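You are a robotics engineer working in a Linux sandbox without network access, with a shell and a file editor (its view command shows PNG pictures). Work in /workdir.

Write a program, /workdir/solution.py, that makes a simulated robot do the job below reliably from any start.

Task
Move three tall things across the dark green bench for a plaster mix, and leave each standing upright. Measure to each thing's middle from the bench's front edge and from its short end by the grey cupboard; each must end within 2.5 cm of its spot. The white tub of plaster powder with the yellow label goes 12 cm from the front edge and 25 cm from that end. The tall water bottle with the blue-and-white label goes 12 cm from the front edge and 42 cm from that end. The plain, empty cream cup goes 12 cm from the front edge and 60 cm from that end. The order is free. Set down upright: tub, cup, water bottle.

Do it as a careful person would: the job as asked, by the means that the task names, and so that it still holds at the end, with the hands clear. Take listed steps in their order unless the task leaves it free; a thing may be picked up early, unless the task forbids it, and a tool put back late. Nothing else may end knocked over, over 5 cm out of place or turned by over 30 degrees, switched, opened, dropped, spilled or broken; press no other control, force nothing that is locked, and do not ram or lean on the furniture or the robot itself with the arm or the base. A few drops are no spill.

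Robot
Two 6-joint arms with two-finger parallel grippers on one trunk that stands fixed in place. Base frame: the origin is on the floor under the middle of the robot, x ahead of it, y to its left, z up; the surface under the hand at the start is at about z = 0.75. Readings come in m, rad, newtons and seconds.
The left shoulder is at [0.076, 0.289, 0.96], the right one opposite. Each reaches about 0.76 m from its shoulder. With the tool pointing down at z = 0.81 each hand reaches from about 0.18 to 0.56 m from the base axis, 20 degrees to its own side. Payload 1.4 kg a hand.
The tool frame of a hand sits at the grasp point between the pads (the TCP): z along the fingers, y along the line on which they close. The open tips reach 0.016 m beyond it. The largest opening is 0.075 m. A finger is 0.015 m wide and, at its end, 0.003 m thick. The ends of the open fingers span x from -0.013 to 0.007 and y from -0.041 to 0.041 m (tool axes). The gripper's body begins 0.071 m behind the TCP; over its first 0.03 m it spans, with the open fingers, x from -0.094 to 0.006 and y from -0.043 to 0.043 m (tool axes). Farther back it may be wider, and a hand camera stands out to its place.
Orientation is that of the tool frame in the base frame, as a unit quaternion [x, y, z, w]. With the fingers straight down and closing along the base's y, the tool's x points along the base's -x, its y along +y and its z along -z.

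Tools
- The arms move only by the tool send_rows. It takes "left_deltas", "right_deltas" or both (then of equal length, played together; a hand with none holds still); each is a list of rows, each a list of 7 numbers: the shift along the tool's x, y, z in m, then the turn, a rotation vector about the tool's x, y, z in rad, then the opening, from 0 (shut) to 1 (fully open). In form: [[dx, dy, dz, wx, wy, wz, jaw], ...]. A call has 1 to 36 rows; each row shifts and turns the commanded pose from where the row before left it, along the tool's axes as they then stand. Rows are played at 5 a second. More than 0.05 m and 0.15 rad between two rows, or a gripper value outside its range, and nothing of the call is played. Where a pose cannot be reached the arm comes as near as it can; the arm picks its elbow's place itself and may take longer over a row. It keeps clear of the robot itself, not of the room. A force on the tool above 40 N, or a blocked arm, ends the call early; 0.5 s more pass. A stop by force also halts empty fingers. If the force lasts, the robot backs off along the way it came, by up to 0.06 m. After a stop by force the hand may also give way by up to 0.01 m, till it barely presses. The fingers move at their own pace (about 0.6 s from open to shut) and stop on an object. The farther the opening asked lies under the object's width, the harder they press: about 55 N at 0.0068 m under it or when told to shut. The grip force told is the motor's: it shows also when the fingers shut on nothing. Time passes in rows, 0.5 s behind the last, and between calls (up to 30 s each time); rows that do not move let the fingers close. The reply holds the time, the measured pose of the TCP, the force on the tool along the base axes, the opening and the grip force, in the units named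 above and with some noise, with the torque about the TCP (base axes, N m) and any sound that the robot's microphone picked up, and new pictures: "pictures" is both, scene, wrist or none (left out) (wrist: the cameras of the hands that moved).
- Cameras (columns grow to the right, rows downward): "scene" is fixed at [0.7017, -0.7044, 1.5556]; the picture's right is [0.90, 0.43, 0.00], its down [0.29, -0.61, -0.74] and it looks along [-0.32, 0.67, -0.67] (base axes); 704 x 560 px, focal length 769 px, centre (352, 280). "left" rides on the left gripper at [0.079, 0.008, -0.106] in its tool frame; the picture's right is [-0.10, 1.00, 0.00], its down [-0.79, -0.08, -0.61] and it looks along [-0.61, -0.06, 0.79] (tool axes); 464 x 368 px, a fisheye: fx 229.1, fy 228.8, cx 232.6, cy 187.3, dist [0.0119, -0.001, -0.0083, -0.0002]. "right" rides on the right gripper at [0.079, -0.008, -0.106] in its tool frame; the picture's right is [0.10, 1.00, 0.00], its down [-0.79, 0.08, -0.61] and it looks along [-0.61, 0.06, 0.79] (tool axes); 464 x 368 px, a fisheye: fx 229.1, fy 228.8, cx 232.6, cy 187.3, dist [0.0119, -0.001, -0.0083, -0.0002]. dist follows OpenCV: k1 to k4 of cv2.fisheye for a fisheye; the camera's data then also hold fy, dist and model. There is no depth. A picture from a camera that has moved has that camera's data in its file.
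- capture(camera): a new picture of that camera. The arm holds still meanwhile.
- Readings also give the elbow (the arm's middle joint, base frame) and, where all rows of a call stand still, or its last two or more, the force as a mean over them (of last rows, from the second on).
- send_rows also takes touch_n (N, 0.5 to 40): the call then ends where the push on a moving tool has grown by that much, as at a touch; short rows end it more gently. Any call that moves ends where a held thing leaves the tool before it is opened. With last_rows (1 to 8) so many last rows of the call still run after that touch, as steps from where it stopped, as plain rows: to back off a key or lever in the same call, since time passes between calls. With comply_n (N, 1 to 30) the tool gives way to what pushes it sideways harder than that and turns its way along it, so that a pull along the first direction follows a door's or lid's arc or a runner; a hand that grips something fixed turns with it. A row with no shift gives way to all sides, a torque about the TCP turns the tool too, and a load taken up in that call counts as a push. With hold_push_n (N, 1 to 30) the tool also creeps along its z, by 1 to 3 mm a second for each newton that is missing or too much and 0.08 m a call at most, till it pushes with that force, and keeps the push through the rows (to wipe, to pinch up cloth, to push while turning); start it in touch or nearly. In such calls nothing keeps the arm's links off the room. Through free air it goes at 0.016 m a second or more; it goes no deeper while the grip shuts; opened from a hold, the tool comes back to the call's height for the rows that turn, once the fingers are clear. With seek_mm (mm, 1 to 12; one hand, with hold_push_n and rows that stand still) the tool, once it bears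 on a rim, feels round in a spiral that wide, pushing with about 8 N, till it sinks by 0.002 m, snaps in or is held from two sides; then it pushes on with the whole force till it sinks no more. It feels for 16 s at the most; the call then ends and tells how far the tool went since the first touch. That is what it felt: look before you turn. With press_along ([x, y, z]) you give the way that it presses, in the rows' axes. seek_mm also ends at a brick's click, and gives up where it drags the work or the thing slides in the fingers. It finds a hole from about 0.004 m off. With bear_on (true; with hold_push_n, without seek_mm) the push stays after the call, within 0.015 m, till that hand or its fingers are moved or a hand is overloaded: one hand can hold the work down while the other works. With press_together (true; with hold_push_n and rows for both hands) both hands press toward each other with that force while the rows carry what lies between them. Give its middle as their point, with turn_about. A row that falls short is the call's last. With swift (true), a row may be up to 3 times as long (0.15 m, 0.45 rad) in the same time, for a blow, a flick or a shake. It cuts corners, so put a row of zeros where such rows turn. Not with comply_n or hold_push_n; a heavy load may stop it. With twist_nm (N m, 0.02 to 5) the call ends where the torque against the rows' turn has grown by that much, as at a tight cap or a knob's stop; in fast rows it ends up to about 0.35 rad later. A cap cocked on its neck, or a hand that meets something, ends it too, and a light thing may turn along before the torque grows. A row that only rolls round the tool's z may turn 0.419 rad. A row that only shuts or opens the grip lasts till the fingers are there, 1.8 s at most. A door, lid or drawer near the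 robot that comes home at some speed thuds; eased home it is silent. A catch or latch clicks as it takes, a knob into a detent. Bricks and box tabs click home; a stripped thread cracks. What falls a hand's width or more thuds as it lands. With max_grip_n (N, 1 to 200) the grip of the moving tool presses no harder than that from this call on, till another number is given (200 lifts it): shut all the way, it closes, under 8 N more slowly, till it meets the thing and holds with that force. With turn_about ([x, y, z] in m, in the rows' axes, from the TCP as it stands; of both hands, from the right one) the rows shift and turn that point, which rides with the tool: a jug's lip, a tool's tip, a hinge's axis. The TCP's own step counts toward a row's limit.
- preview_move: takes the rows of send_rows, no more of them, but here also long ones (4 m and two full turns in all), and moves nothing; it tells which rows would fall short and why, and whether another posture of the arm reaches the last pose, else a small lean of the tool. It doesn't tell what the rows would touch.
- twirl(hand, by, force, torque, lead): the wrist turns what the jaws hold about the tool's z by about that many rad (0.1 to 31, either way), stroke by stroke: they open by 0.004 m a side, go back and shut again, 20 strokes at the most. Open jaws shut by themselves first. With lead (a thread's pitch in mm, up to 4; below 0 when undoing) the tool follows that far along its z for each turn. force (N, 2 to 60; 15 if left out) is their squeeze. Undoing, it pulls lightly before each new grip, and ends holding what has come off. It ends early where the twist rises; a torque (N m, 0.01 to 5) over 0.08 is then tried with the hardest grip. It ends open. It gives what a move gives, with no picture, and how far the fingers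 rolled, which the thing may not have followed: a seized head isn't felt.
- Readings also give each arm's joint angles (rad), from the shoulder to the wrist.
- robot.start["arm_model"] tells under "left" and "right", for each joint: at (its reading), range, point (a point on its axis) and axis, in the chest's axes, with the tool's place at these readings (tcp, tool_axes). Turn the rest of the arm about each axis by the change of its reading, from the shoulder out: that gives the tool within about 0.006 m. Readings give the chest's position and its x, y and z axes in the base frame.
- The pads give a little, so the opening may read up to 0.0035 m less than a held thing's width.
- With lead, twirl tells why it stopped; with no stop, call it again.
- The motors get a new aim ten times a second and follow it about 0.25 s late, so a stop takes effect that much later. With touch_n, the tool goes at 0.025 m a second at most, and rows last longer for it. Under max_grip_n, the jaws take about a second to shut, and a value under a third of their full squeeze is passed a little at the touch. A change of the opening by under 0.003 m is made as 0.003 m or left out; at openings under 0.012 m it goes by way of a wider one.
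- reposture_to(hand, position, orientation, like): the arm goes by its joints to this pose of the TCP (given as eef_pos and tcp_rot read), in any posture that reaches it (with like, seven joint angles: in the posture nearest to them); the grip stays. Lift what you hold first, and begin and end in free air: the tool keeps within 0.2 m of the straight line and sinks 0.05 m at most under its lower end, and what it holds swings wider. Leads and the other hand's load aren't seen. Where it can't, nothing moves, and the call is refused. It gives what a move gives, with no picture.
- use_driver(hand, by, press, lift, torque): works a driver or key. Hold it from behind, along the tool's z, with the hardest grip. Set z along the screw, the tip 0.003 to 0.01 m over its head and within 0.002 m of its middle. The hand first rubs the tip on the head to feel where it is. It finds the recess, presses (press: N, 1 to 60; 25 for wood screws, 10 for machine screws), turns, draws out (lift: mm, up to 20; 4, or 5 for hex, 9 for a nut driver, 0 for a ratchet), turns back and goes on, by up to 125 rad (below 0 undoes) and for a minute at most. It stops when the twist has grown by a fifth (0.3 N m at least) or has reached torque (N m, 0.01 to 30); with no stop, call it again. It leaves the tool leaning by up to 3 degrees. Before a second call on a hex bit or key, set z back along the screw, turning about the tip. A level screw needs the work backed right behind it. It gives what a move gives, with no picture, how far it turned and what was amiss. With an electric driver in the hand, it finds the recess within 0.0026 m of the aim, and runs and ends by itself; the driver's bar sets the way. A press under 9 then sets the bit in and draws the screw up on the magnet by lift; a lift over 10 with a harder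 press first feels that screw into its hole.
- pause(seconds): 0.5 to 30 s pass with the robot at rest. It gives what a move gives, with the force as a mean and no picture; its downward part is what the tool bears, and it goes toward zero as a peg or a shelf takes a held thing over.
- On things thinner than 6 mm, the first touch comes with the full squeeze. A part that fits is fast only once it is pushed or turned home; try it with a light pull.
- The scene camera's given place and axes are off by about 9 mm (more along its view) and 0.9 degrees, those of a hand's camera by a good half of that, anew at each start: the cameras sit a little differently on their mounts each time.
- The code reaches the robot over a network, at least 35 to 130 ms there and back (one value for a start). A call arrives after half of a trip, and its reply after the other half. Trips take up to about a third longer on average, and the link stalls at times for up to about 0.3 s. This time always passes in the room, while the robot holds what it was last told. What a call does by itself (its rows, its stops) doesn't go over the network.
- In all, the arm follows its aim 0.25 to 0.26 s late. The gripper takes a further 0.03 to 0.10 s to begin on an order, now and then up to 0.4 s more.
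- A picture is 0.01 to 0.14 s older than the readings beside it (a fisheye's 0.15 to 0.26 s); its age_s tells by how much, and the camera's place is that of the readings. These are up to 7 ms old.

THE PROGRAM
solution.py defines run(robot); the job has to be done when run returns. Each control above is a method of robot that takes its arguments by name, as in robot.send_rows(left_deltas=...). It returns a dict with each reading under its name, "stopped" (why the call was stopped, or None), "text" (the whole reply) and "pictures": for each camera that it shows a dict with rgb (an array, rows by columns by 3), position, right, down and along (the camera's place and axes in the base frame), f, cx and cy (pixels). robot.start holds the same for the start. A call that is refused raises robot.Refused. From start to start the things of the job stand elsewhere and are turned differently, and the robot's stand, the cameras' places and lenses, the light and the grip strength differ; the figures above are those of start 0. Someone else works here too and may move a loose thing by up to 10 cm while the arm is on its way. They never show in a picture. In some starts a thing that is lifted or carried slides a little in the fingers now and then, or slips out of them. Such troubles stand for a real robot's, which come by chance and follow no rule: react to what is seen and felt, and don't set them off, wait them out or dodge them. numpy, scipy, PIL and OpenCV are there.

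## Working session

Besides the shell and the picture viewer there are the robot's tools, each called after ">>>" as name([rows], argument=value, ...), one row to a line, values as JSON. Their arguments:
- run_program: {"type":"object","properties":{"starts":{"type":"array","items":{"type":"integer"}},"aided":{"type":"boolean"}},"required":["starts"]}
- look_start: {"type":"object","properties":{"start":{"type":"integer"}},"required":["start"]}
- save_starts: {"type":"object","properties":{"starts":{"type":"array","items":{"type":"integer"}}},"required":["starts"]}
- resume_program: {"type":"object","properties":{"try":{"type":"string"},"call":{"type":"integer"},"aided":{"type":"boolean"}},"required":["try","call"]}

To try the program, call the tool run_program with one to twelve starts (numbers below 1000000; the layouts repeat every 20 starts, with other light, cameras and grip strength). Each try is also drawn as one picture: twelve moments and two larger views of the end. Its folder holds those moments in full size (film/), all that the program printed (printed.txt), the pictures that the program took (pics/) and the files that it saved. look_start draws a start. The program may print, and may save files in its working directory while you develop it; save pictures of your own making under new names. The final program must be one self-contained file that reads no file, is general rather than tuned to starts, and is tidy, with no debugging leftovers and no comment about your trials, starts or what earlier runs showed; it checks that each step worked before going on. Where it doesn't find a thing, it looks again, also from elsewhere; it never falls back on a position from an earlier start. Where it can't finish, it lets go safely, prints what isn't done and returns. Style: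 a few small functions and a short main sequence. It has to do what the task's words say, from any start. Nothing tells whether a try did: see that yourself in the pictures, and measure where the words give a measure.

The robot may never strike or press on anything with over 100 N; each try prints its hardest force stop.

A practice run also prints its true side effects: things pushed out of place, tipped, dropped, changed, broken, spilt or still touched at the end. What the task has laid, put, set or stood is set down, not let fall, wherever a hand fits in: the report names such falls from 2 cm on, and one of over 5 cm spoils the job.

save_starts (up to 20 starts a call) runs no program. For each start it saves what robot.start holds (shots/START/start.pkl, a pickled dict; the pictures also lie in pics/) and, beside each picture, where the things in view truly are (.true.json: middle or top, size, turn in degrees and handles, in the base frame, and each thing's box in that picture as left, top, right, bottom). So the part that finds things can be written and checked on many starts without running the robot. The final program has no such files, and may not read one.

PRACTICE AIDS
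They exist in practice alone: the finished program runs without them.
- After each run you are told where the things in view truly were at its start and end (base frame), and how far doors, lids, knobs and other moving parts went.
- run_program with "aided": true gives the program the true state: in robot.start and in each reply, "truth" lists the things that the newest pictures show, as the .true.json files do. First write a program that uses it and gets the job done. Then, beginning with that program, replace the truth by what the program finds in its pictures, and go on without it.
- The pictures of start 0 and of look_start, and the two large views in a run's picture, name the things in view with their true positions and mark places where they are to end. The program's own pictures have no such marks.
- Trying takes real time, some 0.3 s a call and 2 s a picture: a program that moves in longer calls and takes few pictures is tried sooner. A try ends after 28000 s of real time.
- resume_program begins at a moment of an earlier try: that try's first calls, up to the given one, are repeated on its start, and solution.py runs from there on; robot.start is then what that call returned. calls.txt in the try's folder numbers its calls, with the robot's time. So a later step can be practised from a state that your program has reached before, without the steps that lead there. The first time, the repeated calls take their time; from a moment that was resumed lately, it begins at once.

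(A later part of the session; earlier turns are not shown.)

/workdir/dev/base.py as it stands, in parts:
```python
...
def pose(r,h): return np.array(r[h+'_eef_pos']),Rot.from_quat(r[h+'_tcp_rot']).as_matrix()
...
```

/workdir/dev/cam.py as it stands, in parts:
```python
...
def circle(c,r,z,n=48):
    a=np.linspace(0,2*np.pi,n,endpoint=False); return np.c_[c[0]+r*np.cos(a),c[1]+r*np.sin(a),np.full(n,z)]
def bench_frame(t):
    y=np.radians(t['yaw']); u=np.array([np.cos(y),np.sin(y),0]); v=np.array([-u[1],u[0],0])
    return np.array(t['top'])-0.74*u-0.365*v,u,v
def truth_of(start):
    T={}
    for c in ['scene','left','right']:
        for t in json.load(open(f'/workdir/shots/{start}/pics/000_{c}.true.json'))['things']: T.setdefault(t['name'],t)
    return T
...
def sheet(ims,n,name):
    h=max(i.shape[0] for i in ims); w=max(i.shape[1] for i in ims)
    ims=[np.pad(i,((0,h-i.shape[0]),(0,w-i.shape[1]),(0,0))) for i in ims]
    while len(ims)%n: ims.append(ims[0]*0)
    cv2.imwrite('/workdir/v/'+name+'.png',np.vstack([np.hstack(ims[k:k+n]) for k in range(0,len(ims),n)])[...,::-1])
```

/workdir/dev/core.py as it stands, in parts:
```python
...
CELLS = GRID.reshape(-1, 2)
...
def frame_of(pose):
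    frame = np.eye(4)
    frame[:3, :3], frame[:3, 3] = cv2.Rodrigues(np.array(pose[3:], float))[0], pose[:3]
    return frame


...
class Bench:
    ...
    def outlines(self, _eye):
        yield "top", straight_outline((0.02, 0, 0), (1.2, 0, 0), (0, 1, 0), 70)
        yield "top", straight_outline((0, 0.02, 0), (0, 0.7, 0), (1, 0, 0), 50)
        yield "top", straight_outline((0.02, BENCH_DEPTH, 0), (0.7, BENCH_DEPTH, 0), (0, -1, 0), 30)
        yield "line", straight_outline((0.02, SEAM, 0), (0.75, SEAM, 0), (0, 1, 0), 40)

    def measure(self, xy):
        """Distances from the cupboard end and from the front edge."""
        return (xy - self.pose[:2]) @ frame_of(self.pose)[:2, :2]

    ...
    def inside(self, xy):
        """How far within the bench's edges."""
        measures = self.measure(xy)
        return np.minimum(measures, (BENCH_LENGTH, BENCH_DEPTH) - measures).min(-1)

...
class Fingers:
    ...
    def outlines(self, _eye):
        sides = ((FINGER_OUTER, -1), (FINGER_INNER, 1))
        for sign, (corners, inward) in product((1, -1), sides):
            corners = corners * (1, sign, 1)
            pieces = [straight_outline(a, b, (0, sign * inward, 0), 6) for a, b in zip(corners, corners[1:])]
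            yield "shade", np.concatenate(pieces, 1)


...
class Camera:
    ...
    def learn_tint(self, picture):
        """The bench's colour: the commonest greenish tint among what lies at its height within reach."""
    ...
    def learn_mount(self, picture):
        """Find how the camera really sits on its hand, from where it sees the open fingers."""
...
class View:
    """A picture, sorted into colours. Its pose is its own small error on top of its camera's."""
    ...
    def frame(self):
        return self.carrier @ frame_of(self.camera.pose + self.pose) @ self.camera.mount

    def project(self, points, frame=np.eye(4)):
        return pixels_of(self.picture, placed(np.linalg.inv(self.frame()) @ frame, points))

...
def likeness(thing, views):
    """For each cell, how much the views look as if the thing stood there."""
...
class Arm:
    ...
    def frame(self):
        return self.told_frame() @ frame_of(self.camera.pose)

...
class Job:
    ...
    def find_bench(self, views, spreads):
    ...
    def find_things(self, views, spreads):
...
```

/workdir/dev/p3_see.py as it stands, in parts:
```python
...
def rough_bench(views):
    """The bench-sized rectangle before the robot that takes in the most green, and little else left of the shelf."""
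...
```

>>> run_program(starts=[10,11,12,13,14,15,16,17,18,19], aided=true)

```text
start 10: the program ran to its end; ended at 15 s after 17 calls; force stops 0; side effects: none; picture: runs/004_start10/film.png
truly, at the start (base frame, m): plaster tub middle [0.669, -0.255, 0.795], turned 71.0 degrees; workbench top [0.595, -0.34, 0.75], turned -90.0 degrees; instrument cup middle [0.455, -0.073, 0.798], turned -134.0 degrees; water bottle middle [0.669, -0.074, 0.856], turned -77.0 degrees; lid middle [0.669, -0.074, 0.96], turned -77.0 degrees; top bench drawer unit drawer middle [0.499, 0.1, 0.636], slid to 0.0 (shut 0.0, open 0.495); green mixing bowl middle [0.646, 0.11, 0.788], turned -90.0 degrees; kitchen scale tare button middle [0.61, 0.225, 0.769], slid to -0.0 (shut 0.0, open 0.002)
truly, at the end (base frame, m): plaster tub middle [0.669, -0.255, 0.795], turned 71.0 degrees; workbench top [0.595, -0.34, 0.75], turned -90.0 degrees; instrument cup middle [0.455, -0.073, 0.798], turned -134.0 degrees; water bottle middle [0.669, -0.074, 0.856], turned -77.0 degrees
truly, parts that move: top bench drawer unit drawer slides from 0 (shut) to 495 (open) mm: 0 at the start, 0 to 0 on the way, 0 at the end; kitchen scale tare button slides from 0 (shut) to 2 (open) mm: -0 at the start, -0 to -0 on the way, -0 at the end

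start 11: the program ran to its end; ended at 16 s after 17 calls; force stops 0; side effects: none; picture: runs/004_start11/film.png
truly, at the start (base frame, m): plaster tub middle [0.712, -0.216, 0.795], turned -127.0 degrees; workbench top [0.645, -0.34, 0.75], turned -90.0 degrees; instrument cup middle [0.496, -0.014, 0.798], turned -23.0 degrees; water bottle middle [0.716, -0.009, 0.856], turned -27.0 degrees; green mixing bowl middle [0.63, 0.158, 0.788], turned -90.0 degrees; kitchen scale tare button middle [0.594, 0.273, 0.769], slid to -0.0 (shut 0.0, open 0.002); top bench drawer unit drawer middle [0.549, 0.1, 0.636], slid to 0.0 (shut 0.0, open 0.495); lid middle [0.716, -0.009, 0.96], turned -27.0 degrees
truly, at the end (base frame, m): plaster tub middle [0.712, -0.216, 0.795], turned -127.0 degrees; workbench top [0.645, -0.34, 0.75], turned -90.0 degrees; instrument cup middle [0.496, -0.014, 0.798], turned -23.0 degrees; water bottle middle [0.716, -0.009, 0.856], turned -27.0 degrees
truly, parts that move: kitchen scale tare button slides from 0 (shut) to 2 (open) mm: -0 at the start, -0 to -0 on the way, -0 at the end; top bench drawer unit drawer slides from 0 (shut) to 495 (open) mm: 0 at the start, 0 to 0 on the way, 0 at the end; articulator upper arm turns from 0 (shut) to 115 (open) degrees: -0 at the start, -0 to -0 on the way, -0 at the end

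start 12: the program ran to its end; ended at 15 s after 17 calls; force stops 0; side effects: none; picture: runs/004_start12/film.png
truly, at the start (base frame, m): plaster tub middle [0.506, -0.321, 0.795], turned -140.0 degrees; workbench top [0.392, -0.308, 0.75], turned -135.0 degrees; instrument cup middle [0.532, 0.073, 0.798], turned -34.0 degrees; water bottle middle [0.674, -0.129, 0.856], turned -100.0 degrees; lid middle [0.674, -0.129, 0.96], turned -100.0 degrees; black phone middle [0.412, -0.454, 0.829], turned -91.0 degrees; yellow note middle [0.29, -0.547, 1.027], turned -135.0 degrees
truly, at the end (base frame, m): plaster tub middle [0.506, -0.321, 0.795], turned -140.0 degrees; workbench top [0.392, -0.308, 0.75], turned -135.0 degrees; instrument cup middle [0.532, 0.073, 0.798], turned -34.0 degrees; water bottle middle [0.674, -0.129, 0.856], turned -100.0 degrees; white plastic dish middle [0.312, -0.544, 1.067], turned -135.0 degrees; yellow note middle [0.29, -0.547, 1.027], turned -135.0 degrees; black phone middle [0.412, -0.454, 0.829], turned -91.0 degrees; blue job tray middle [0.431, -0.587, 1.074], turned -133.0 degrees; beige note middle [0.209, -0.629, 1.012], turned -135.0 degrees; grey phone stand middle [0.33, -0.53, 0.766], turned -141.0 degrees; yellow study cast middle [0.288, -0.684, 1.074], turned -145.0 degrees; cream note middle [0.147, -0.681, 1.012], turned -135.0 degrees; pair of casts in bite middle [0.431, -0.552, 0.78], turned -59.0 degrees; bagged cast middle [0.301, -0.619, 0.796], turned 15.0 degrees; bagged cast middle [0.512, -0.57, 0.845], turned -133.0 degrees; pink wax wad middle [0.383, -0.582, 0.76], turned -150.0 degrees

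start 13: the program ran to its end; ended at 16 s after 17 calls; force stops 0; side effects: none; picture: runs/004_start13/film.png
truly, at the start (base frame, m): plaster tub middle [0.651, -0.248, 0.795], turned -82.0 degrees; workbench top [0.595, -0.39, 0.75], turned -90.0 degrees; instrument cup middle [0.424, -0.123, 0.798], turned -180.0 degrees; water bottle middle [0.725, -0.076, 0.856], turned -145.0 degrees; green mixing bowl middle [0.614, 0.06, 0.788], turned -90.0 degrees; kitchen scale tare button middle [0.578, 0.175, 0.769], slid to -0.0 (shut 0.0, open 0.002); top bench drawer unit drawer middle [0.499, 0.05, 0.636], slid to 0.0 (shut 0.0, open 0.495); lid middle [0.725, -0.076, 0.96], turned -145.0 degrees
truly, at the end (base frame, m): plaster tub middle [0.651, -0.248, 0.795], turned -82.0 degrees; workbench top [0.595, -0.39, 0.75], turned -90.0 degrees; instrument cup middle [0.424, -0.123, 0.798], turned -180.0 degrees; water bottle middle [0.725, -0.076, 0.856], turned -145.0 degrees
truly, parts that move: kitchen scale tare button slides from 0 (shut) to 2 (open) mm: -0 at the start, -0 to -0 on the way, -0 at the end; top bench drawer unit drawer slides from 0 (shut) to 495 (open) mm: 0 at the start, 0 to 0 on the way, 0 at the end; articulator upper arm turns from 0 (shut) to 115 (open) degrees: -0 at the start, -0 to -0 on the way, -0 at the end

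start 14: the program ran to its end; ended at 15 s after 17 calls; force stops 0; side effects: none; picture: runs/004_start14/film.png
truly, at the start (base frame, m): plaster tub middle [0.455, -0.317, 0.795], turned 22.0 degrees; workbench top [0.392, -0.308, 0.75], turned -135.0 degrees; instrument cup middle [0.455, -0.057, 0.798], turned 174.0 degrees; water bottle middle [0.776, -0.258, 0.856], turned 56.0 degrees; black phone middle [0.412, -0.454, 0.829], turned -91.0 degrees; white plastic dish middle [0.312, -0.544, 1.067], turned -135.0 degrees; grey phone stand middle [0.33, -0.53, 0.766], turned -141.0 degrees; blue job tray middle [0.431, -0.587, 1.074], turned -133.0 degrees; pair of casts in bite middle [0.431, -0.552, 0.78], turned -59.0 degrees; plaster mixing spatula middle [0.645, -0.33, 0.755], turned -135.0 degrees; bagged cast middle [0.512, -0.57, 0.845], turned -133.0 degrees; pink wax wad middle [0.383, -0.582, 0.76], turned -150.0 degrees; bagged cast middle [0.508, -0.573, 0.807], turned 45.0 degrees; bagged cast middle [0.301, -0.619, 0.796], turned 15.0 degrees; bagged cast middle [0.511, -0.571, 0.769], turned -137.0 degrees; lid middle [0.776, -0.258, 0.96], turned 56.0 degrees
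truly, at the end (base frame, m): plaster tub middle [0.455, -0.317, 0.795], turned 22.0 degrees; workbench top [0.392, -0.308, 0.75], turned -135.0 degrees; instrument cup middle [0.455, -0.057, 0.798], turned 174.0 degrees; water bottle middle [0.776, -0.258, 0.856], turned 56.0 degrees; white plastic dish middle [0.312, -0.544, 1.067], turned -135.0 degrees; yellow note middle [0.29, -0.547, 1.027], turned -135.0 degrees; black phone middle [0.412, -0.454, 0.829], turned -91.0 degrees; blue job tray middle [0.431, -0.587, 1.074], turned -133.0 degrees; beige note middle [0.209, -0.629, 1.012], turned -135.0 degrees; grey phone stand middle [0.33, -0.53, 0.766], turned -141.0 degrees; yellow study cast middle [0.288, -0.684, 1.074], turned -145.0 degrees; cream note middle [0.147, -0.681, 1.012], turned -135.0 degrees; pair of casts in bite middle [0.431, -0.552, 0.78], turned -59.0 degrees; bagged cast middle [0.301, -0.619, 0.796], turned 15.0 degrees; bagged cast middle [0.512, -0.57, 0.845], turned -133.0 degrees; pink wax wad middle [0.383, -0.582, 0.76], turned -150.0 degrees

start 15: the program ran to its end; ended at 14 s after 17 calls; force stops 0; side effects: none; picture: runs/004_start15/film.png
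truly, at the start (base frame, m): plaster tub middle [0.589, -0.172, 0.795], turned 77.0 degrees; workbench top [0.595, -0.34, 0.75], turned -90.0 degrees; instrument cup middle [0.465, 0.032, 0.798], turned 104.0 degrees; water bottle middle [0.66, -0.002, 0.856], turned -71.0 degrees; green mixing bowl middle [0.58, 0.165, 0.788], turned -90.0 degrees; kitchen scale tare button middle [0.544, 0.28, 0.769], slid to -0.0 (shut 0.0, open 0.002); lid middle [0.66, -0.002, 0.96], turned -71.0 degrees; articulator upper arm middle [0.701, 0.215, 0.804], turned to -0.0 degrees (shut 0.0, open 115.0); kitchen scale middle [0.63, 0.335, 0.759], turned -90.0 degrees
truly, at the end (base frame, m): plaster tub middle [0.589, -0.172, 0.795], turned 77.0 degrees; workbench top [0.595, -0.34, 0.75], turned -90.0 degrees; instrument cup middle [0.465, 0.032, 0.798], turned 104.0 degrees; water bottle middle [0.66, -0.002, 0.856], turned -71.0 degrees
truly, parts that move: kitchen scale tare button slides from 0 (shut) to 2 (open) mm: -0 at the start, -0 to -0 on the way, -0 at the end; articulator upper arm turns from 0 (shut) to 115 (open) degrees: -0 at the start, -0 to -0 on the way, -0 at the end

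start 16: the program ran to its end; ended at 14 s after 17 calls; force stops 0; side effects: none; picture: runs/004_start16/film.png
truly, at the start (base frame, m): plaster tub middle [0.494, -0.166, 0.795], turned 20.0 degrees; workbench top [0.595, -0.39, 0.75], turned -90.0 degrees; instrument cup middle [0.379, -0.034, 0.798], turned 143.0 degrees; water bottle middle [0.722, -0.107, 0.856], turned 50.0 degrees; green mixing bowl middle [0.58, 0.095, 0.788], turned -90.0 degrees; kitchen scale tare button middle [0.544, 0.21, 0.769], slid to -0.0 (shut 0.0, open 0.002); kitchen scale middle [0.63, 0.265, 0.759], turned -90.0 degrees; articulator upper arm middle [0.701, 0.145, 0.804], turned to -0.0 degrees (shut 0.0, open 115.0); brass hinge articulator middle [0.715, 0.145, 0.785], turned -90.0 degrees; lid middle [0.722, -0.107, 0.96], turned 50.0 degrees
truly, at the end (base frame, m): plaster tub middle [0.494, -0.166, 0.795], turned 20.0 degrees; workbench top [0.595, -0.39, 0.75], turned -90.0 degrees; instrument cup middle [0.379, -0.034, 0.798], turned 143.0 degrees; water bottle middle [0.722, -0.107, 0.856], turned 50.0 degrees; kitchen scale tare button middle [0.544, 0.21, 0.769], slid to -0.0 (shut 0.0, open 0.002)
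truly, parts that move: kitchen scale tare button slides from 0 (shut) to 2 (open) mm: -0 at the start, -0 to -0 on the way, -0 at the end; articulator upper arm turns from 0 (shut) to 115 (open) degrees: -0 at the start, -0 to -0 on the way, -0 at the end

start 17: the program ran to its end; ended at 16 s after 17 calls; force stops 0; side effects: none; picture: runs/004_start17/film.png
truly, at the start (base frame, m): plaster tub middle [0.434, -0.237, 0.795], turned -10.0 degrees; workbench top [0.595, -0.34, 0.75], turned -90.0 degrees; instrument cup middle [0.474, -0.01, 0.798], turned 61.0 degrees; water bottle middle [0.68, -0.059, 0.856], turned 15.0 degrees; green mixing bowl middle [0.537, 0.11, 0.788], turned -90.0 degrees; kitchen scale tare button middle [0.501, 0.225, 0.769], slid to -0.0 (shut 0.0, open 0.002); lid middle [0.68, -0.059, 0.96], turned 15.0 degrees; top bench drawer unit drawer middle [0.499, 0.1, 0.636], slid to 0.0 (shut 0.0, open 0.495); articulator upper arm middle [0.658, 0.16, 0.804], turned to -0.0 degrees (shut 0.0, open 115.0); kitchen scale middle [0.587, 0.28, 0.759], turned -90.0 degrees
truly, at the end (base frame, m): plaster tub middle [0.434, -0.237, 0.795], turned -10.0 degrees; workbench top [0.595, -0.34, 0.75], turned -90.0 degrees; instrument cup middle [0.474, -0.01, 0.798], turned 61.0 degrees; water bottle middle [0.68, -0.059, 0.856], turned 15.0 degrees; kitchen scale tare button middle [0.501, 0.225, 0.769], slid to -0.0 (shut 0.0, open 0.002); kitchen scale middle [0.587, 0.28, 0.759], turned -90.0 degrees
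truly, parts that move: kitchen scale tare button slides from 0 (shut) to 2 (open) mm: -0 at the start, -0 to -0 on the way, -0 at the end; top bench drawer unit drawer slides from 0 (shut) to 495 (open) mm: 0 at the start, 0 to 0 on the way, 0 at the end; articulator upper arm turns from 0 (shut) to 115 (open) degrees: -0 at the start, -0 to -0 on the way, -0 at the end

start 18: the program ran to its end; ended at 16 s after 17 calls; force stops 0; side effects: none; picture: runs/004_start18/film.png
truly, at the start (base frame, m): plaster tub middle [0.558, -0.359, 0.795], turned 83.0 degrees; workbench top [0.595, -0.39, 0.75], turned -90.0 degrees; instrument cup middle [0.39, -0.169, 0.798], turned 145.0 degrees; water bottle middle [0.659, -0.138, 0.856], turned 80.0 degrees; green mixing bowl middle [0.48, 0.06, 0.788], turned -90.0 degrees; kitchen scale tare button middle [0.444, 0.175, 0.769], slid to -0.0 (shut 0.0, open 0.002); articulator upper arm middle [0.601, 0.11, 0.804], turned to -0.0 degrees (shut 0.0, open 115.0); kitchen scale middle [0.53, 0.23, 0.759], turned -90.0 degrees; brass hinge articulator middle [0.615, 0.11, 0.785], turned -90.0 degrees; top bench drawer unit drawer middle [0.499, 0.05, 0.636], slid to 0.0 (shut 0.0, open 0.495); water beaker middle [0.64, 0.03, 0.798], turned -90.0 degrees; lid middle [0.659, -0.138, 0.96], turned 80.0 degrees
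truly, at the end (base frame, m): plaster tub middle [0.558, -0.359, 0.795], turned 83.0 degrees; workbench top [0.595, -0.39, 0.75], turned -90.0 degrees; instrument cup middle [0.39, -0.169, 0.798], turned 145.0 degrees; water bottle middle [0.659, -0.138, 0.856], turned 80.0 degrees; kitchen scale tare button middle [0.444, 0.175, 0.769], slid to -0.0 (shut 0.0, open 0.002); kitchen scale middle [0.53, 0.23, 0.759], turned -90.0 degrees; lid middle [0.659, -0.138, 0.96], turned 80.0 degrees
truly, parts that move: kitchen scale tare button slides from 0 (shut) to 2 (open) mm: -0 at the start, -0 to -0 on the way, -0 at the end; articulator upper arm turns from 0 (shut) to 115 (open) degrees: -0 at the start, -0 to -0 on the way, -0 at the end; top bench drawer unit drawer slides from 0 (shut) to 495 (open) mm: 0 at the start, 0 to 0 on the way, 0 at the end

start 19: the program ran to its end; ended at 15 s after 17 calls; force stops 0; side effects: none; picture: runs/004_start19/film.png
truly, at the start (base frame, m): plaster tub middle [0.594, -0.301, 0.795], turned 91.0 degrees; workbench top [0.645, -0.34, 0.75], turned -90.0 degrees; instrument cup middle [0.486, -0.101, 0.798], turned -167.0 degrees; water bottle middle [0.681, -0.037, 0.856], turned 146.0 degrees; green mixing bowl middle [0.529, 0.11, 0.788], turned -90.0 degrees; articulator upper arm middle [0.65, 0.16, 0.804], turned to -0.0 degrees (shut 0.0, open 115.0); kitchen scale middle [0.579, 0.28, 0.759], turned -90.0 degrees; lid middle [0.681, -0.037, 0.96], turned 146.0 degrees; brass hinge articulator middle [0.664, 0.16, 0.785], turned -90.0 degrees; top bench drawer unit drawer middle [0.549, 0.1, 0.636], slid to 0.0 (shut 0.0, open 0.495); water beaker middle [0.689, 0.08, 0.798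], turned -90.0 degrees
truly, at the end (base frame, m): plaster tub middle [0.594, -0.301, 0.795], turned 91.0 degrees; workbench top [0.645, -0.34, 0.75], turned -90.0 degrees; instrument cup middle [0.486, -0.101, 0.798], turned -167.0 degrees; water bottle middle [0.681, -0.037, 0.856], turned 146.0 degrees; kitchen scale tare button middle [0.493, 0.225, 0.769], slid to -0.0 (shut 0.0, open 0.002); kitchen scale middle [0.579, 0.28, 0.759], turned -90.0 degrees
truly, parts that move: articulator upper arm turns from 0 (shut) to 115 (open) degrees: -0 at the start, -0 to -0 on the way, -0 at the end; top bench drawer unit drawer slides from 0 (shut) to 495 (open) mm: 0 at the start, 0 to 0 on the way, 0 at the end; kitchen scale tare button slides from 0 (shut) to 2 (open) mm: -0 at the start, -0 to -0 on the way, -0 at the end
```

```bash
cd /workdir; cat > dev/data.py <<'E'
import sys,glob,pickle; sys.path.insert(0,'/workdir/dev')
from core import *
from cam import truth_of,bench_frame,sheet
N={'tub': 'plaster tub', 'cup': 'instrument cup', 'bottle': 'water bottle'}
class R: pass
def load(i,which=("near","rest")):
    log=pickle.load(open(glob.glob(f'/workdir/runs/00[34]_start{i}/log.pkl')[0],'rb'))
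    r=R(); r.start=log[0][2]; job=Job(r); T=truth_of(i)
    caps=[(kw['camera'],rep['pictures'][kw['camera']]) for n,kw,rep in log if n=='capture']
    job.scene.learn_tint(r.start['pictures']['scene'])
    for a,(n,p) in zip(job.arms,caps[:2]):
        a.camera.learn_tint(p); a.camera.learn_mount(p)
    cams={'scene':job.scene,**{a.hand:a.camera for a in job.arms}}
    names=["far","near","rest"]*2+['scene']
    views=[View(cams[n],p) for (n,p),l in zip(caps[2:],names) if l in which or l=='scene']
    return job,views,T
def overlay(view,bodies,s=1):
    im=cv2.resize(view.picture['rgb'],None,fx=s,fy=s,interpolation=cv2.INTER_CUBIC)
    for b in bodies:
        f=frame_of(b.pose); eye=(np.linalg.inv(f)@view.frame())[:3,3]
        for c,o in b.outlines(eye):
            for x,y in view.project(o[0],f):
                if abs(x)<2000 and abs(y)<2000: cv2.circle(im,(int(round((x+.5)*s-.5)),int(round((y+.5)*s-.5))),1 if s>1 else 0,(255,0,0),-1)
    return im
E
cat > t9.py <<'E'
import sys,time; sys.path.insert(0,'dev')
from data import *
import core
L={}
_a=core.align
def al(*a): r=_a(*a); L['s']=[int(v) for v in r.values()]; return r
core.align=al
which=sys.argv[1].split(',')
for i in (map(int,sys.argv[2:]) if sys.argv[2:] else range(20)):
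    job,views,T=load(i,which); t=time.time()
    sp={o:o.spread for v in views for o in (v,v.camera)}
    try:
        job.find_bench(views,sp); job.find_things(views,sp)
    except Mishap as m: print(i,m,L['s']); continue
    o,u,v=bench_frame(T['workbench'])
    print(i,round(time.time()-t,1),((job.bench.pose[:2]-o[:2])*1000).round(),(np.degrees(job.bench.pose[5])-T['workbench']['yaw']).round(1),[((job.bench.measure(t.pose[:2])-[(T[N[t.name]]['centre']-o)@u,(T[N[t.name]]['centre']-o)@v])*1000).round().tolist() for t in job.things],L['s'],[round(float(likeness(t,views).max()),1) for t in job.things])
E
python3 t9.py near,rest
```

```text
0 6.4 [-6.  2.] 0.5 [[2.0, 0.0], [3.0, 2.0], [-0.0, 1.0]] [215, 147, 79, 34, 198, 252, 243] [9.5, 5.7, 7.0]
1 5.7 [1. 2.] 0.1 [[2.0, 1.0], [0.0, 3.0], [1.0, 0.0]] [213, 169, 81, 39, 223, 186, 227] [11.3, 3.6, 7.0]
2 6.4 [-5.  4.] 0.2 [[4.0, 2.0], [5.0, 3.0], [3.0, 2.0]] [241, 167, 50, 69, 208, 272, 212] [9.4, 5.5, 5.6]
3 5.6 [-11.   4.] 0.6 [[4.0, 2.0], [4.0, 3.0], [3.0, 2.0]] [225, 170, 61, 95, 169, 248, 177] [8.3, 5.3, 5.5]
4 5.6 [-1. -2.] 0.2 [[0.0, -1.0], [531.0, -88.0], [-0.0, 0.0]] [246, 141, 85, 9, 231, 66, 262] [11.4, 2.3, 6.9]
5 6.0 [ 5. -1.] -0.5 [[1.0, 1.0], [1.0, 2.0], [1.0, 1.0]] [213, 155, 85, 68, 208, 144, 211] [9.5, 3.4, 6.6]
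6 5.5 [-0.  5.] 0.2 [[3.0, 1.0], [3.0, 4.0], [2.0, 1.0]] [240, 86, 72, 78, 199, 245, 204] [8.6, 5.1, 6.1]
7 5.3 [-2.  2.] -0.2 [[4.0, 1.0], [427.0, -256.0], [3.0, 2.0]] [235, 155, 52, 102, 188, 67, 188] [9.1, 2.2, 5.4]
8 5.2 [4. 5.] -0.7 [[7.0, 1.0], [6.0, 3.0], [6.0, 1.0]] [136, 150, 86, 65, 198, 231, 242] [9.8, 5.4, 7.1]
9 6.1 [-2.  1.] -0.0 [[3.0, 1.0], [3.0, 3.0], [1.0, 1.0]] [265, 119, 79, 20, 204, 184, 246] [9.3, 4.2, 6.5]
10 5.9 [-5.  1.] -0.2 [[183.0, -79.0], [2.0, 2.0], [1.0, 2.0]] [218, 171, 84, 105, 50, 199, 250] [9.5, 4.0, 5.9]
11 the tub is not seen standing upright [233, 118, 59, 47, 34, 246, 230]
12 7.8 [-2.  0.] -0.4 [[2.0, 2.0], [1.0, 3.0], [-1.0, 2.0]] [181, 124, 57, 119, 244, 111, 221] [12.2, 2.1, 6.4]
13 8.9 [1. 2.] -0.2 [[237.0, -80.0], [4.0, 3.0], [4.0, 2.0]] [225, 123, 54, 99, 46, 208, 227] [11.2, 3.8, 5.1]
14 6.4 [-6. -1.] 0.1 [[-2.0, 2.0], [-4.0, 4.0], [-4.0, 1.0]] [169, 96, 66, 82, 241, 69, 230] [11.7, 1.7, 6.7]
15 the cup is not seen standing upright [237, 81, 90, 55, 55, 168, 35]
16 5.8 [-0. -1.] -0.2 [[1.0, 1.0], [1.0, 3.0], [-0.0, 1.0]] [238, 99, 85, 54, 221, 155, 225] [11.2, 4.2, 6.6]
17 5.7 [-2. -2.] 0.6 [[2.0, 0.0], [3.0, 2.0], [1.0, 1.0]] [233, 132, 79, 31, 258, 213, 218] [11.3, 4.4, 5.5]
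18 5.6 [-5.  4.] 0.3 [[3.0, 1.0], [3.0, 3.0], [2.0, 1.0]] [233, 125, 80, 42, 186, 123, 222] [9.0, 3.0, 5.7]
19 6.2 [-1.  1.] -0.1 [[0.0, 1.0], [-0.0, 2.0], [-0.0, 0.0]] [249, 150, 75, 23, 181, 181, 224] [9.2, 3.8, 6.1]
```

```bash
cd /workdir; cat > t10.py <<'E'
import sys,time; sys.path.insert(0,'dev')
from data import *
ims=[]
for i in map(int,sys.argv[2:]):
    job,views,T=load(i,sys.argv[1].split(','))
    sp={o:o.spread for v in views for o in (v,v.camera)}
    try:
        job.find_bench(views,sp); job.find_things(views,sp)
    except Mishap as m: print(i,m)
    for v in views:
        im=overlay(v,[job.bench,*job.things]); ims.append(cv2.resize(im,(464,368),interpolation=cv2.INTER_AREA) if im.shape[1]>464 else im)
sheet(ims,len(views),'a')
E
python3 t10.py near,rest 4 7 10 15
```

```text
15 the cup is not seen standing upright
```

View /workdir/v/a.png

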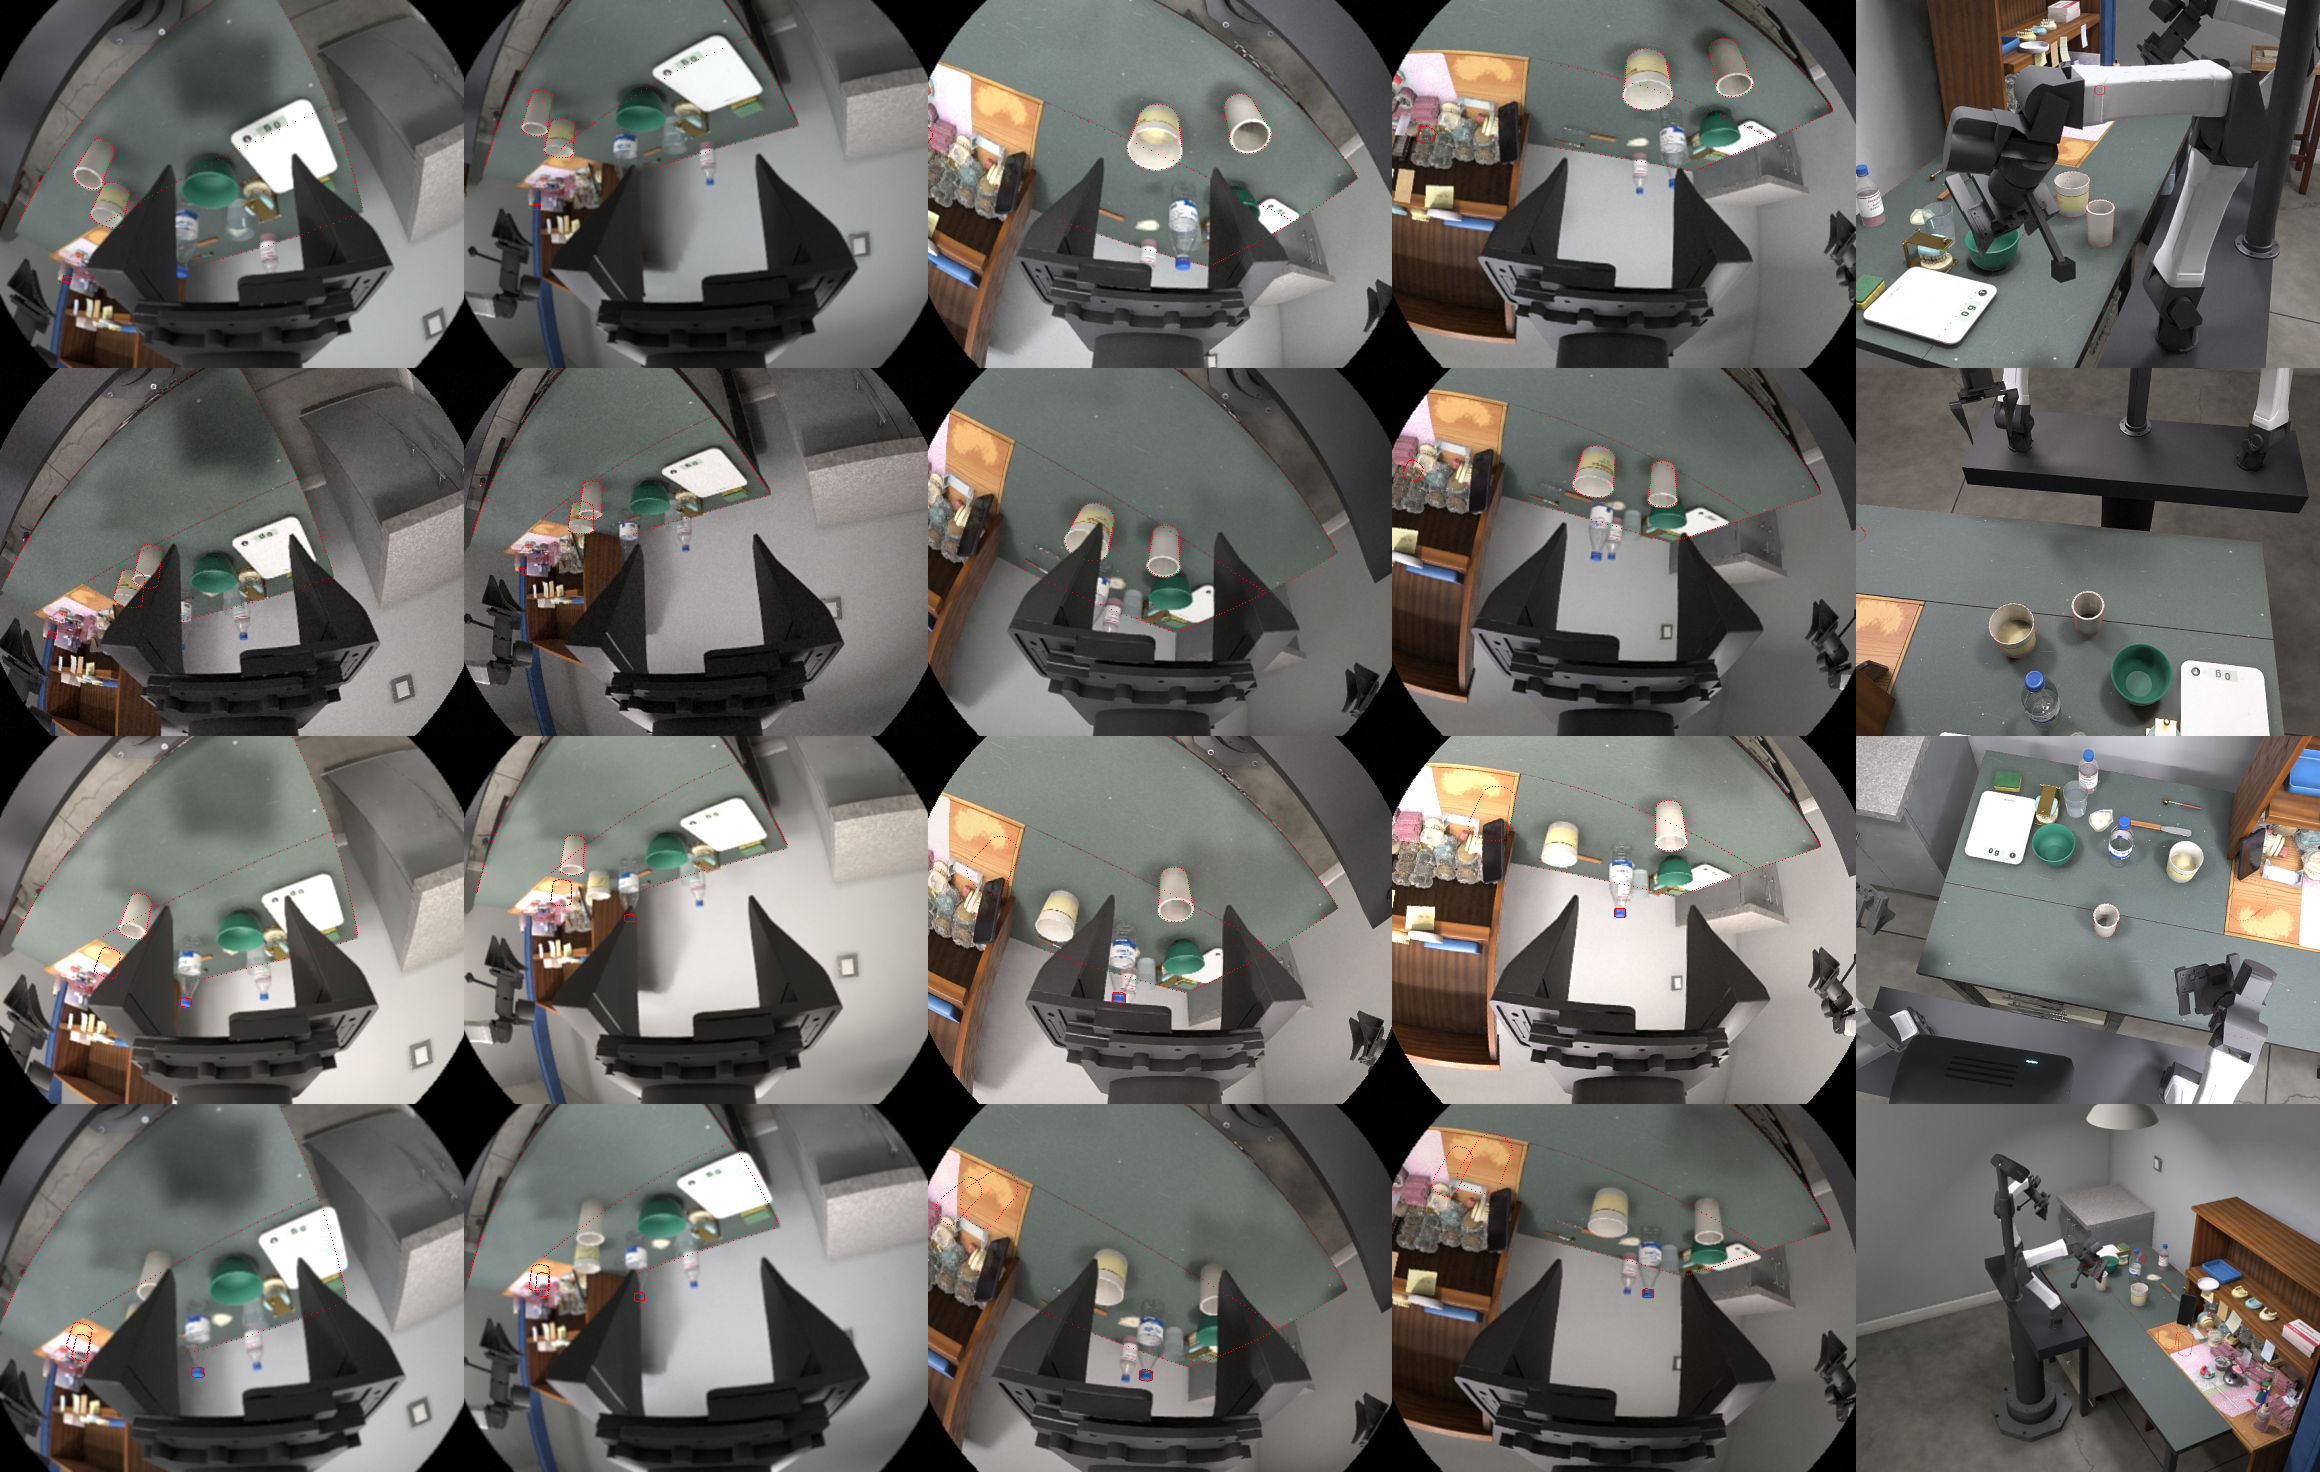

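```bash
cd /workdir; cat > t11.py <<'E'
import sys,time; sys.path.insert(0,'dev')
from data import *
which=sys.argv[1].split(',')
for i in (map(int,sys.argv[2:]) if sys.argv[2:] else range(20)):
    job,views,T=load(i,which); t=time.time()
    sp={o:o.spread for v in views for o in (v,v.camera)}
    job.find_bench(views,sp)
    m=job.bench.measure(CELLS)
    allowed=(job.bench.inside(CELLS)>0.02)&~((m[:,0]>0.78)&(m[:,1]>0.25))
    out=[]
    for t in job.things:
        s=np.where(allowed,likeness(t,views),-9); d=np.linalg.norm(CELLS-T[N[t.name]]['centre'][:2],axis=1)
        k=np.argmax(np.where(d>0.05,s,-9))
        near=min(T,key=lambda n:np.linalg.norm(np.array(T[n].get('centre',[9,9])[:2])-CELLS[k]))
        out.append(f"{t.name} {s[d<0.025].max():.1f}/{s[k]:.1f} {m[k].round(2)} {near[-8:]:8s}")
    print(i,*out)
E
python3 t11.py far,near,rest
```

```text
0 tub 13.9/7.2 [0.88 0.25] ster tub bottle 7.1/2.4 [0.93 0.24] low note cup 8.4/5.8 [0.35 0.66] r beaker
1 tub 16.0/6.6 [0.23 0.44] iculator bottle 5.6/2.2 [0.95 0.24] ster tub cup 9.3/5.9 [0.34 0.65] r beaker
2 tub 13.8/7.2 [0.93 0.25] ster tub bottle 7.7/2.3 [1.04 0.25] ster tub cup 8.2/3.3 [0.34 0.7 ] r bottle
3 tub 12.6/5.0 [0.89 0.24] low note bottle 7.5/2.3 [0.93 0.24] low note cup 7.8/3.1 [0.63 0.35] ster tub
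4 tub 15.6/6.9 [0.24 0.42] iculator bottle 4.0/2.3 [0.92 0.25] ster tub cup 8.2/6.8 [0.34 0.66] r beaker
5 tub 11.4/7.3 [0.22 0.4 ] iculator bottle 5.4/2.1 [0.91 0.24] ster tub cup 7.9/6.2 [0.34 0.65] r beaker
6 tub 13.2/4.8 [0.2  0.48] ing bowl bottle 7.6/2.0 [0.44 0.53] r bottle cup 8.9/4.7 [0.34 0.67] r bottle
7 tub 13.4/5.9 [0.24 0.58] ing bowl bottle 4.2/2.1 [0.94 0.24] ster tub cup 8.0/4.0 [0.33 0.7 ] r bottle
8 tub 13.3/9.0 [0.77 0.27] ster tub bottle 7.7/1.9 [0.84 0.24] ster tub cup 7.9/5.8 [0.35 0.66] r beaker
9 tub 13.7/8.5 [0.86 0.25] ster tub bottle 6.3/2.0 [0.99 0.25] ster tub cup 8.8/5.0 [0.34 0.66] r bottle
10 tub 10.8/6.3 [0.24 0.57] ing bowl bottle 6.2/1.7 [0.95 0.25] ster tub cup 8.2/3.9 [0.77 0.71] ster tub
11 tub 11.7/7.8 [0.88 0.25] ster tub bottle 7.2/2.4 [1.   0.25] ster tub cup 8.6/4.9 [0.35 0.67] r bottle
12 tub 16.9/7.6 [0.68 0.51] ster tub bottle 4.3/2.3 [0.36 0.46] r bottle cup 9.1/4.7 [0.18 0.37] r bottle
13 tub 12.0/7.9 [0.77 0.35] ster tub bottle 5.9/1.8 [0.93 0.25] ster tub cup 7.0/4.6 [0.34 0.67] r bottleTraceback (most recent call last):
  File "/workdir/t11.py", line 7, in <module>
    job.find_bench(views,sp)
    ~~~~~~~~~~~~~~^^^^^^^^^^
  File "/workdir/dev/core.py", line 727, in find_bench
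    raise Mishap("the bench's edges are not in sight")
core.Mishap: the bench's edges are not in sight
```

```bash
cd /workdir; cat > t10.py <<'E'
import sys,time; sys.path.insert(0,'dev')
from data import *
ims=[]
for i in map(int,sys.argv[2:]):
    job,views,T=load(i,sys.argv[1].split(','))
    sp={o:o.spread for v in views for o in (v,v.camera)}
    b=rough_bench(views); print(b.pose)
    try:
        job.find_bench(views,sp); job.find_things(views,sp); b=job.bench
    except Mishap as m: print(i,m)
    for v in views:
        im=overlay(v,[b,*job.things]); ims.append(cv2.resize(im,(464,368),interpolation=cv2.INTER_AREA) if im.shape[1]>464 else im)
sheet(ims,4,'a')
E
python3 t10.py far,near,rest 14
```

```text
[ 0.2316  0.4449  0.75    0.      0.     -1.6406]
14 the bench's edges are not in sight
```

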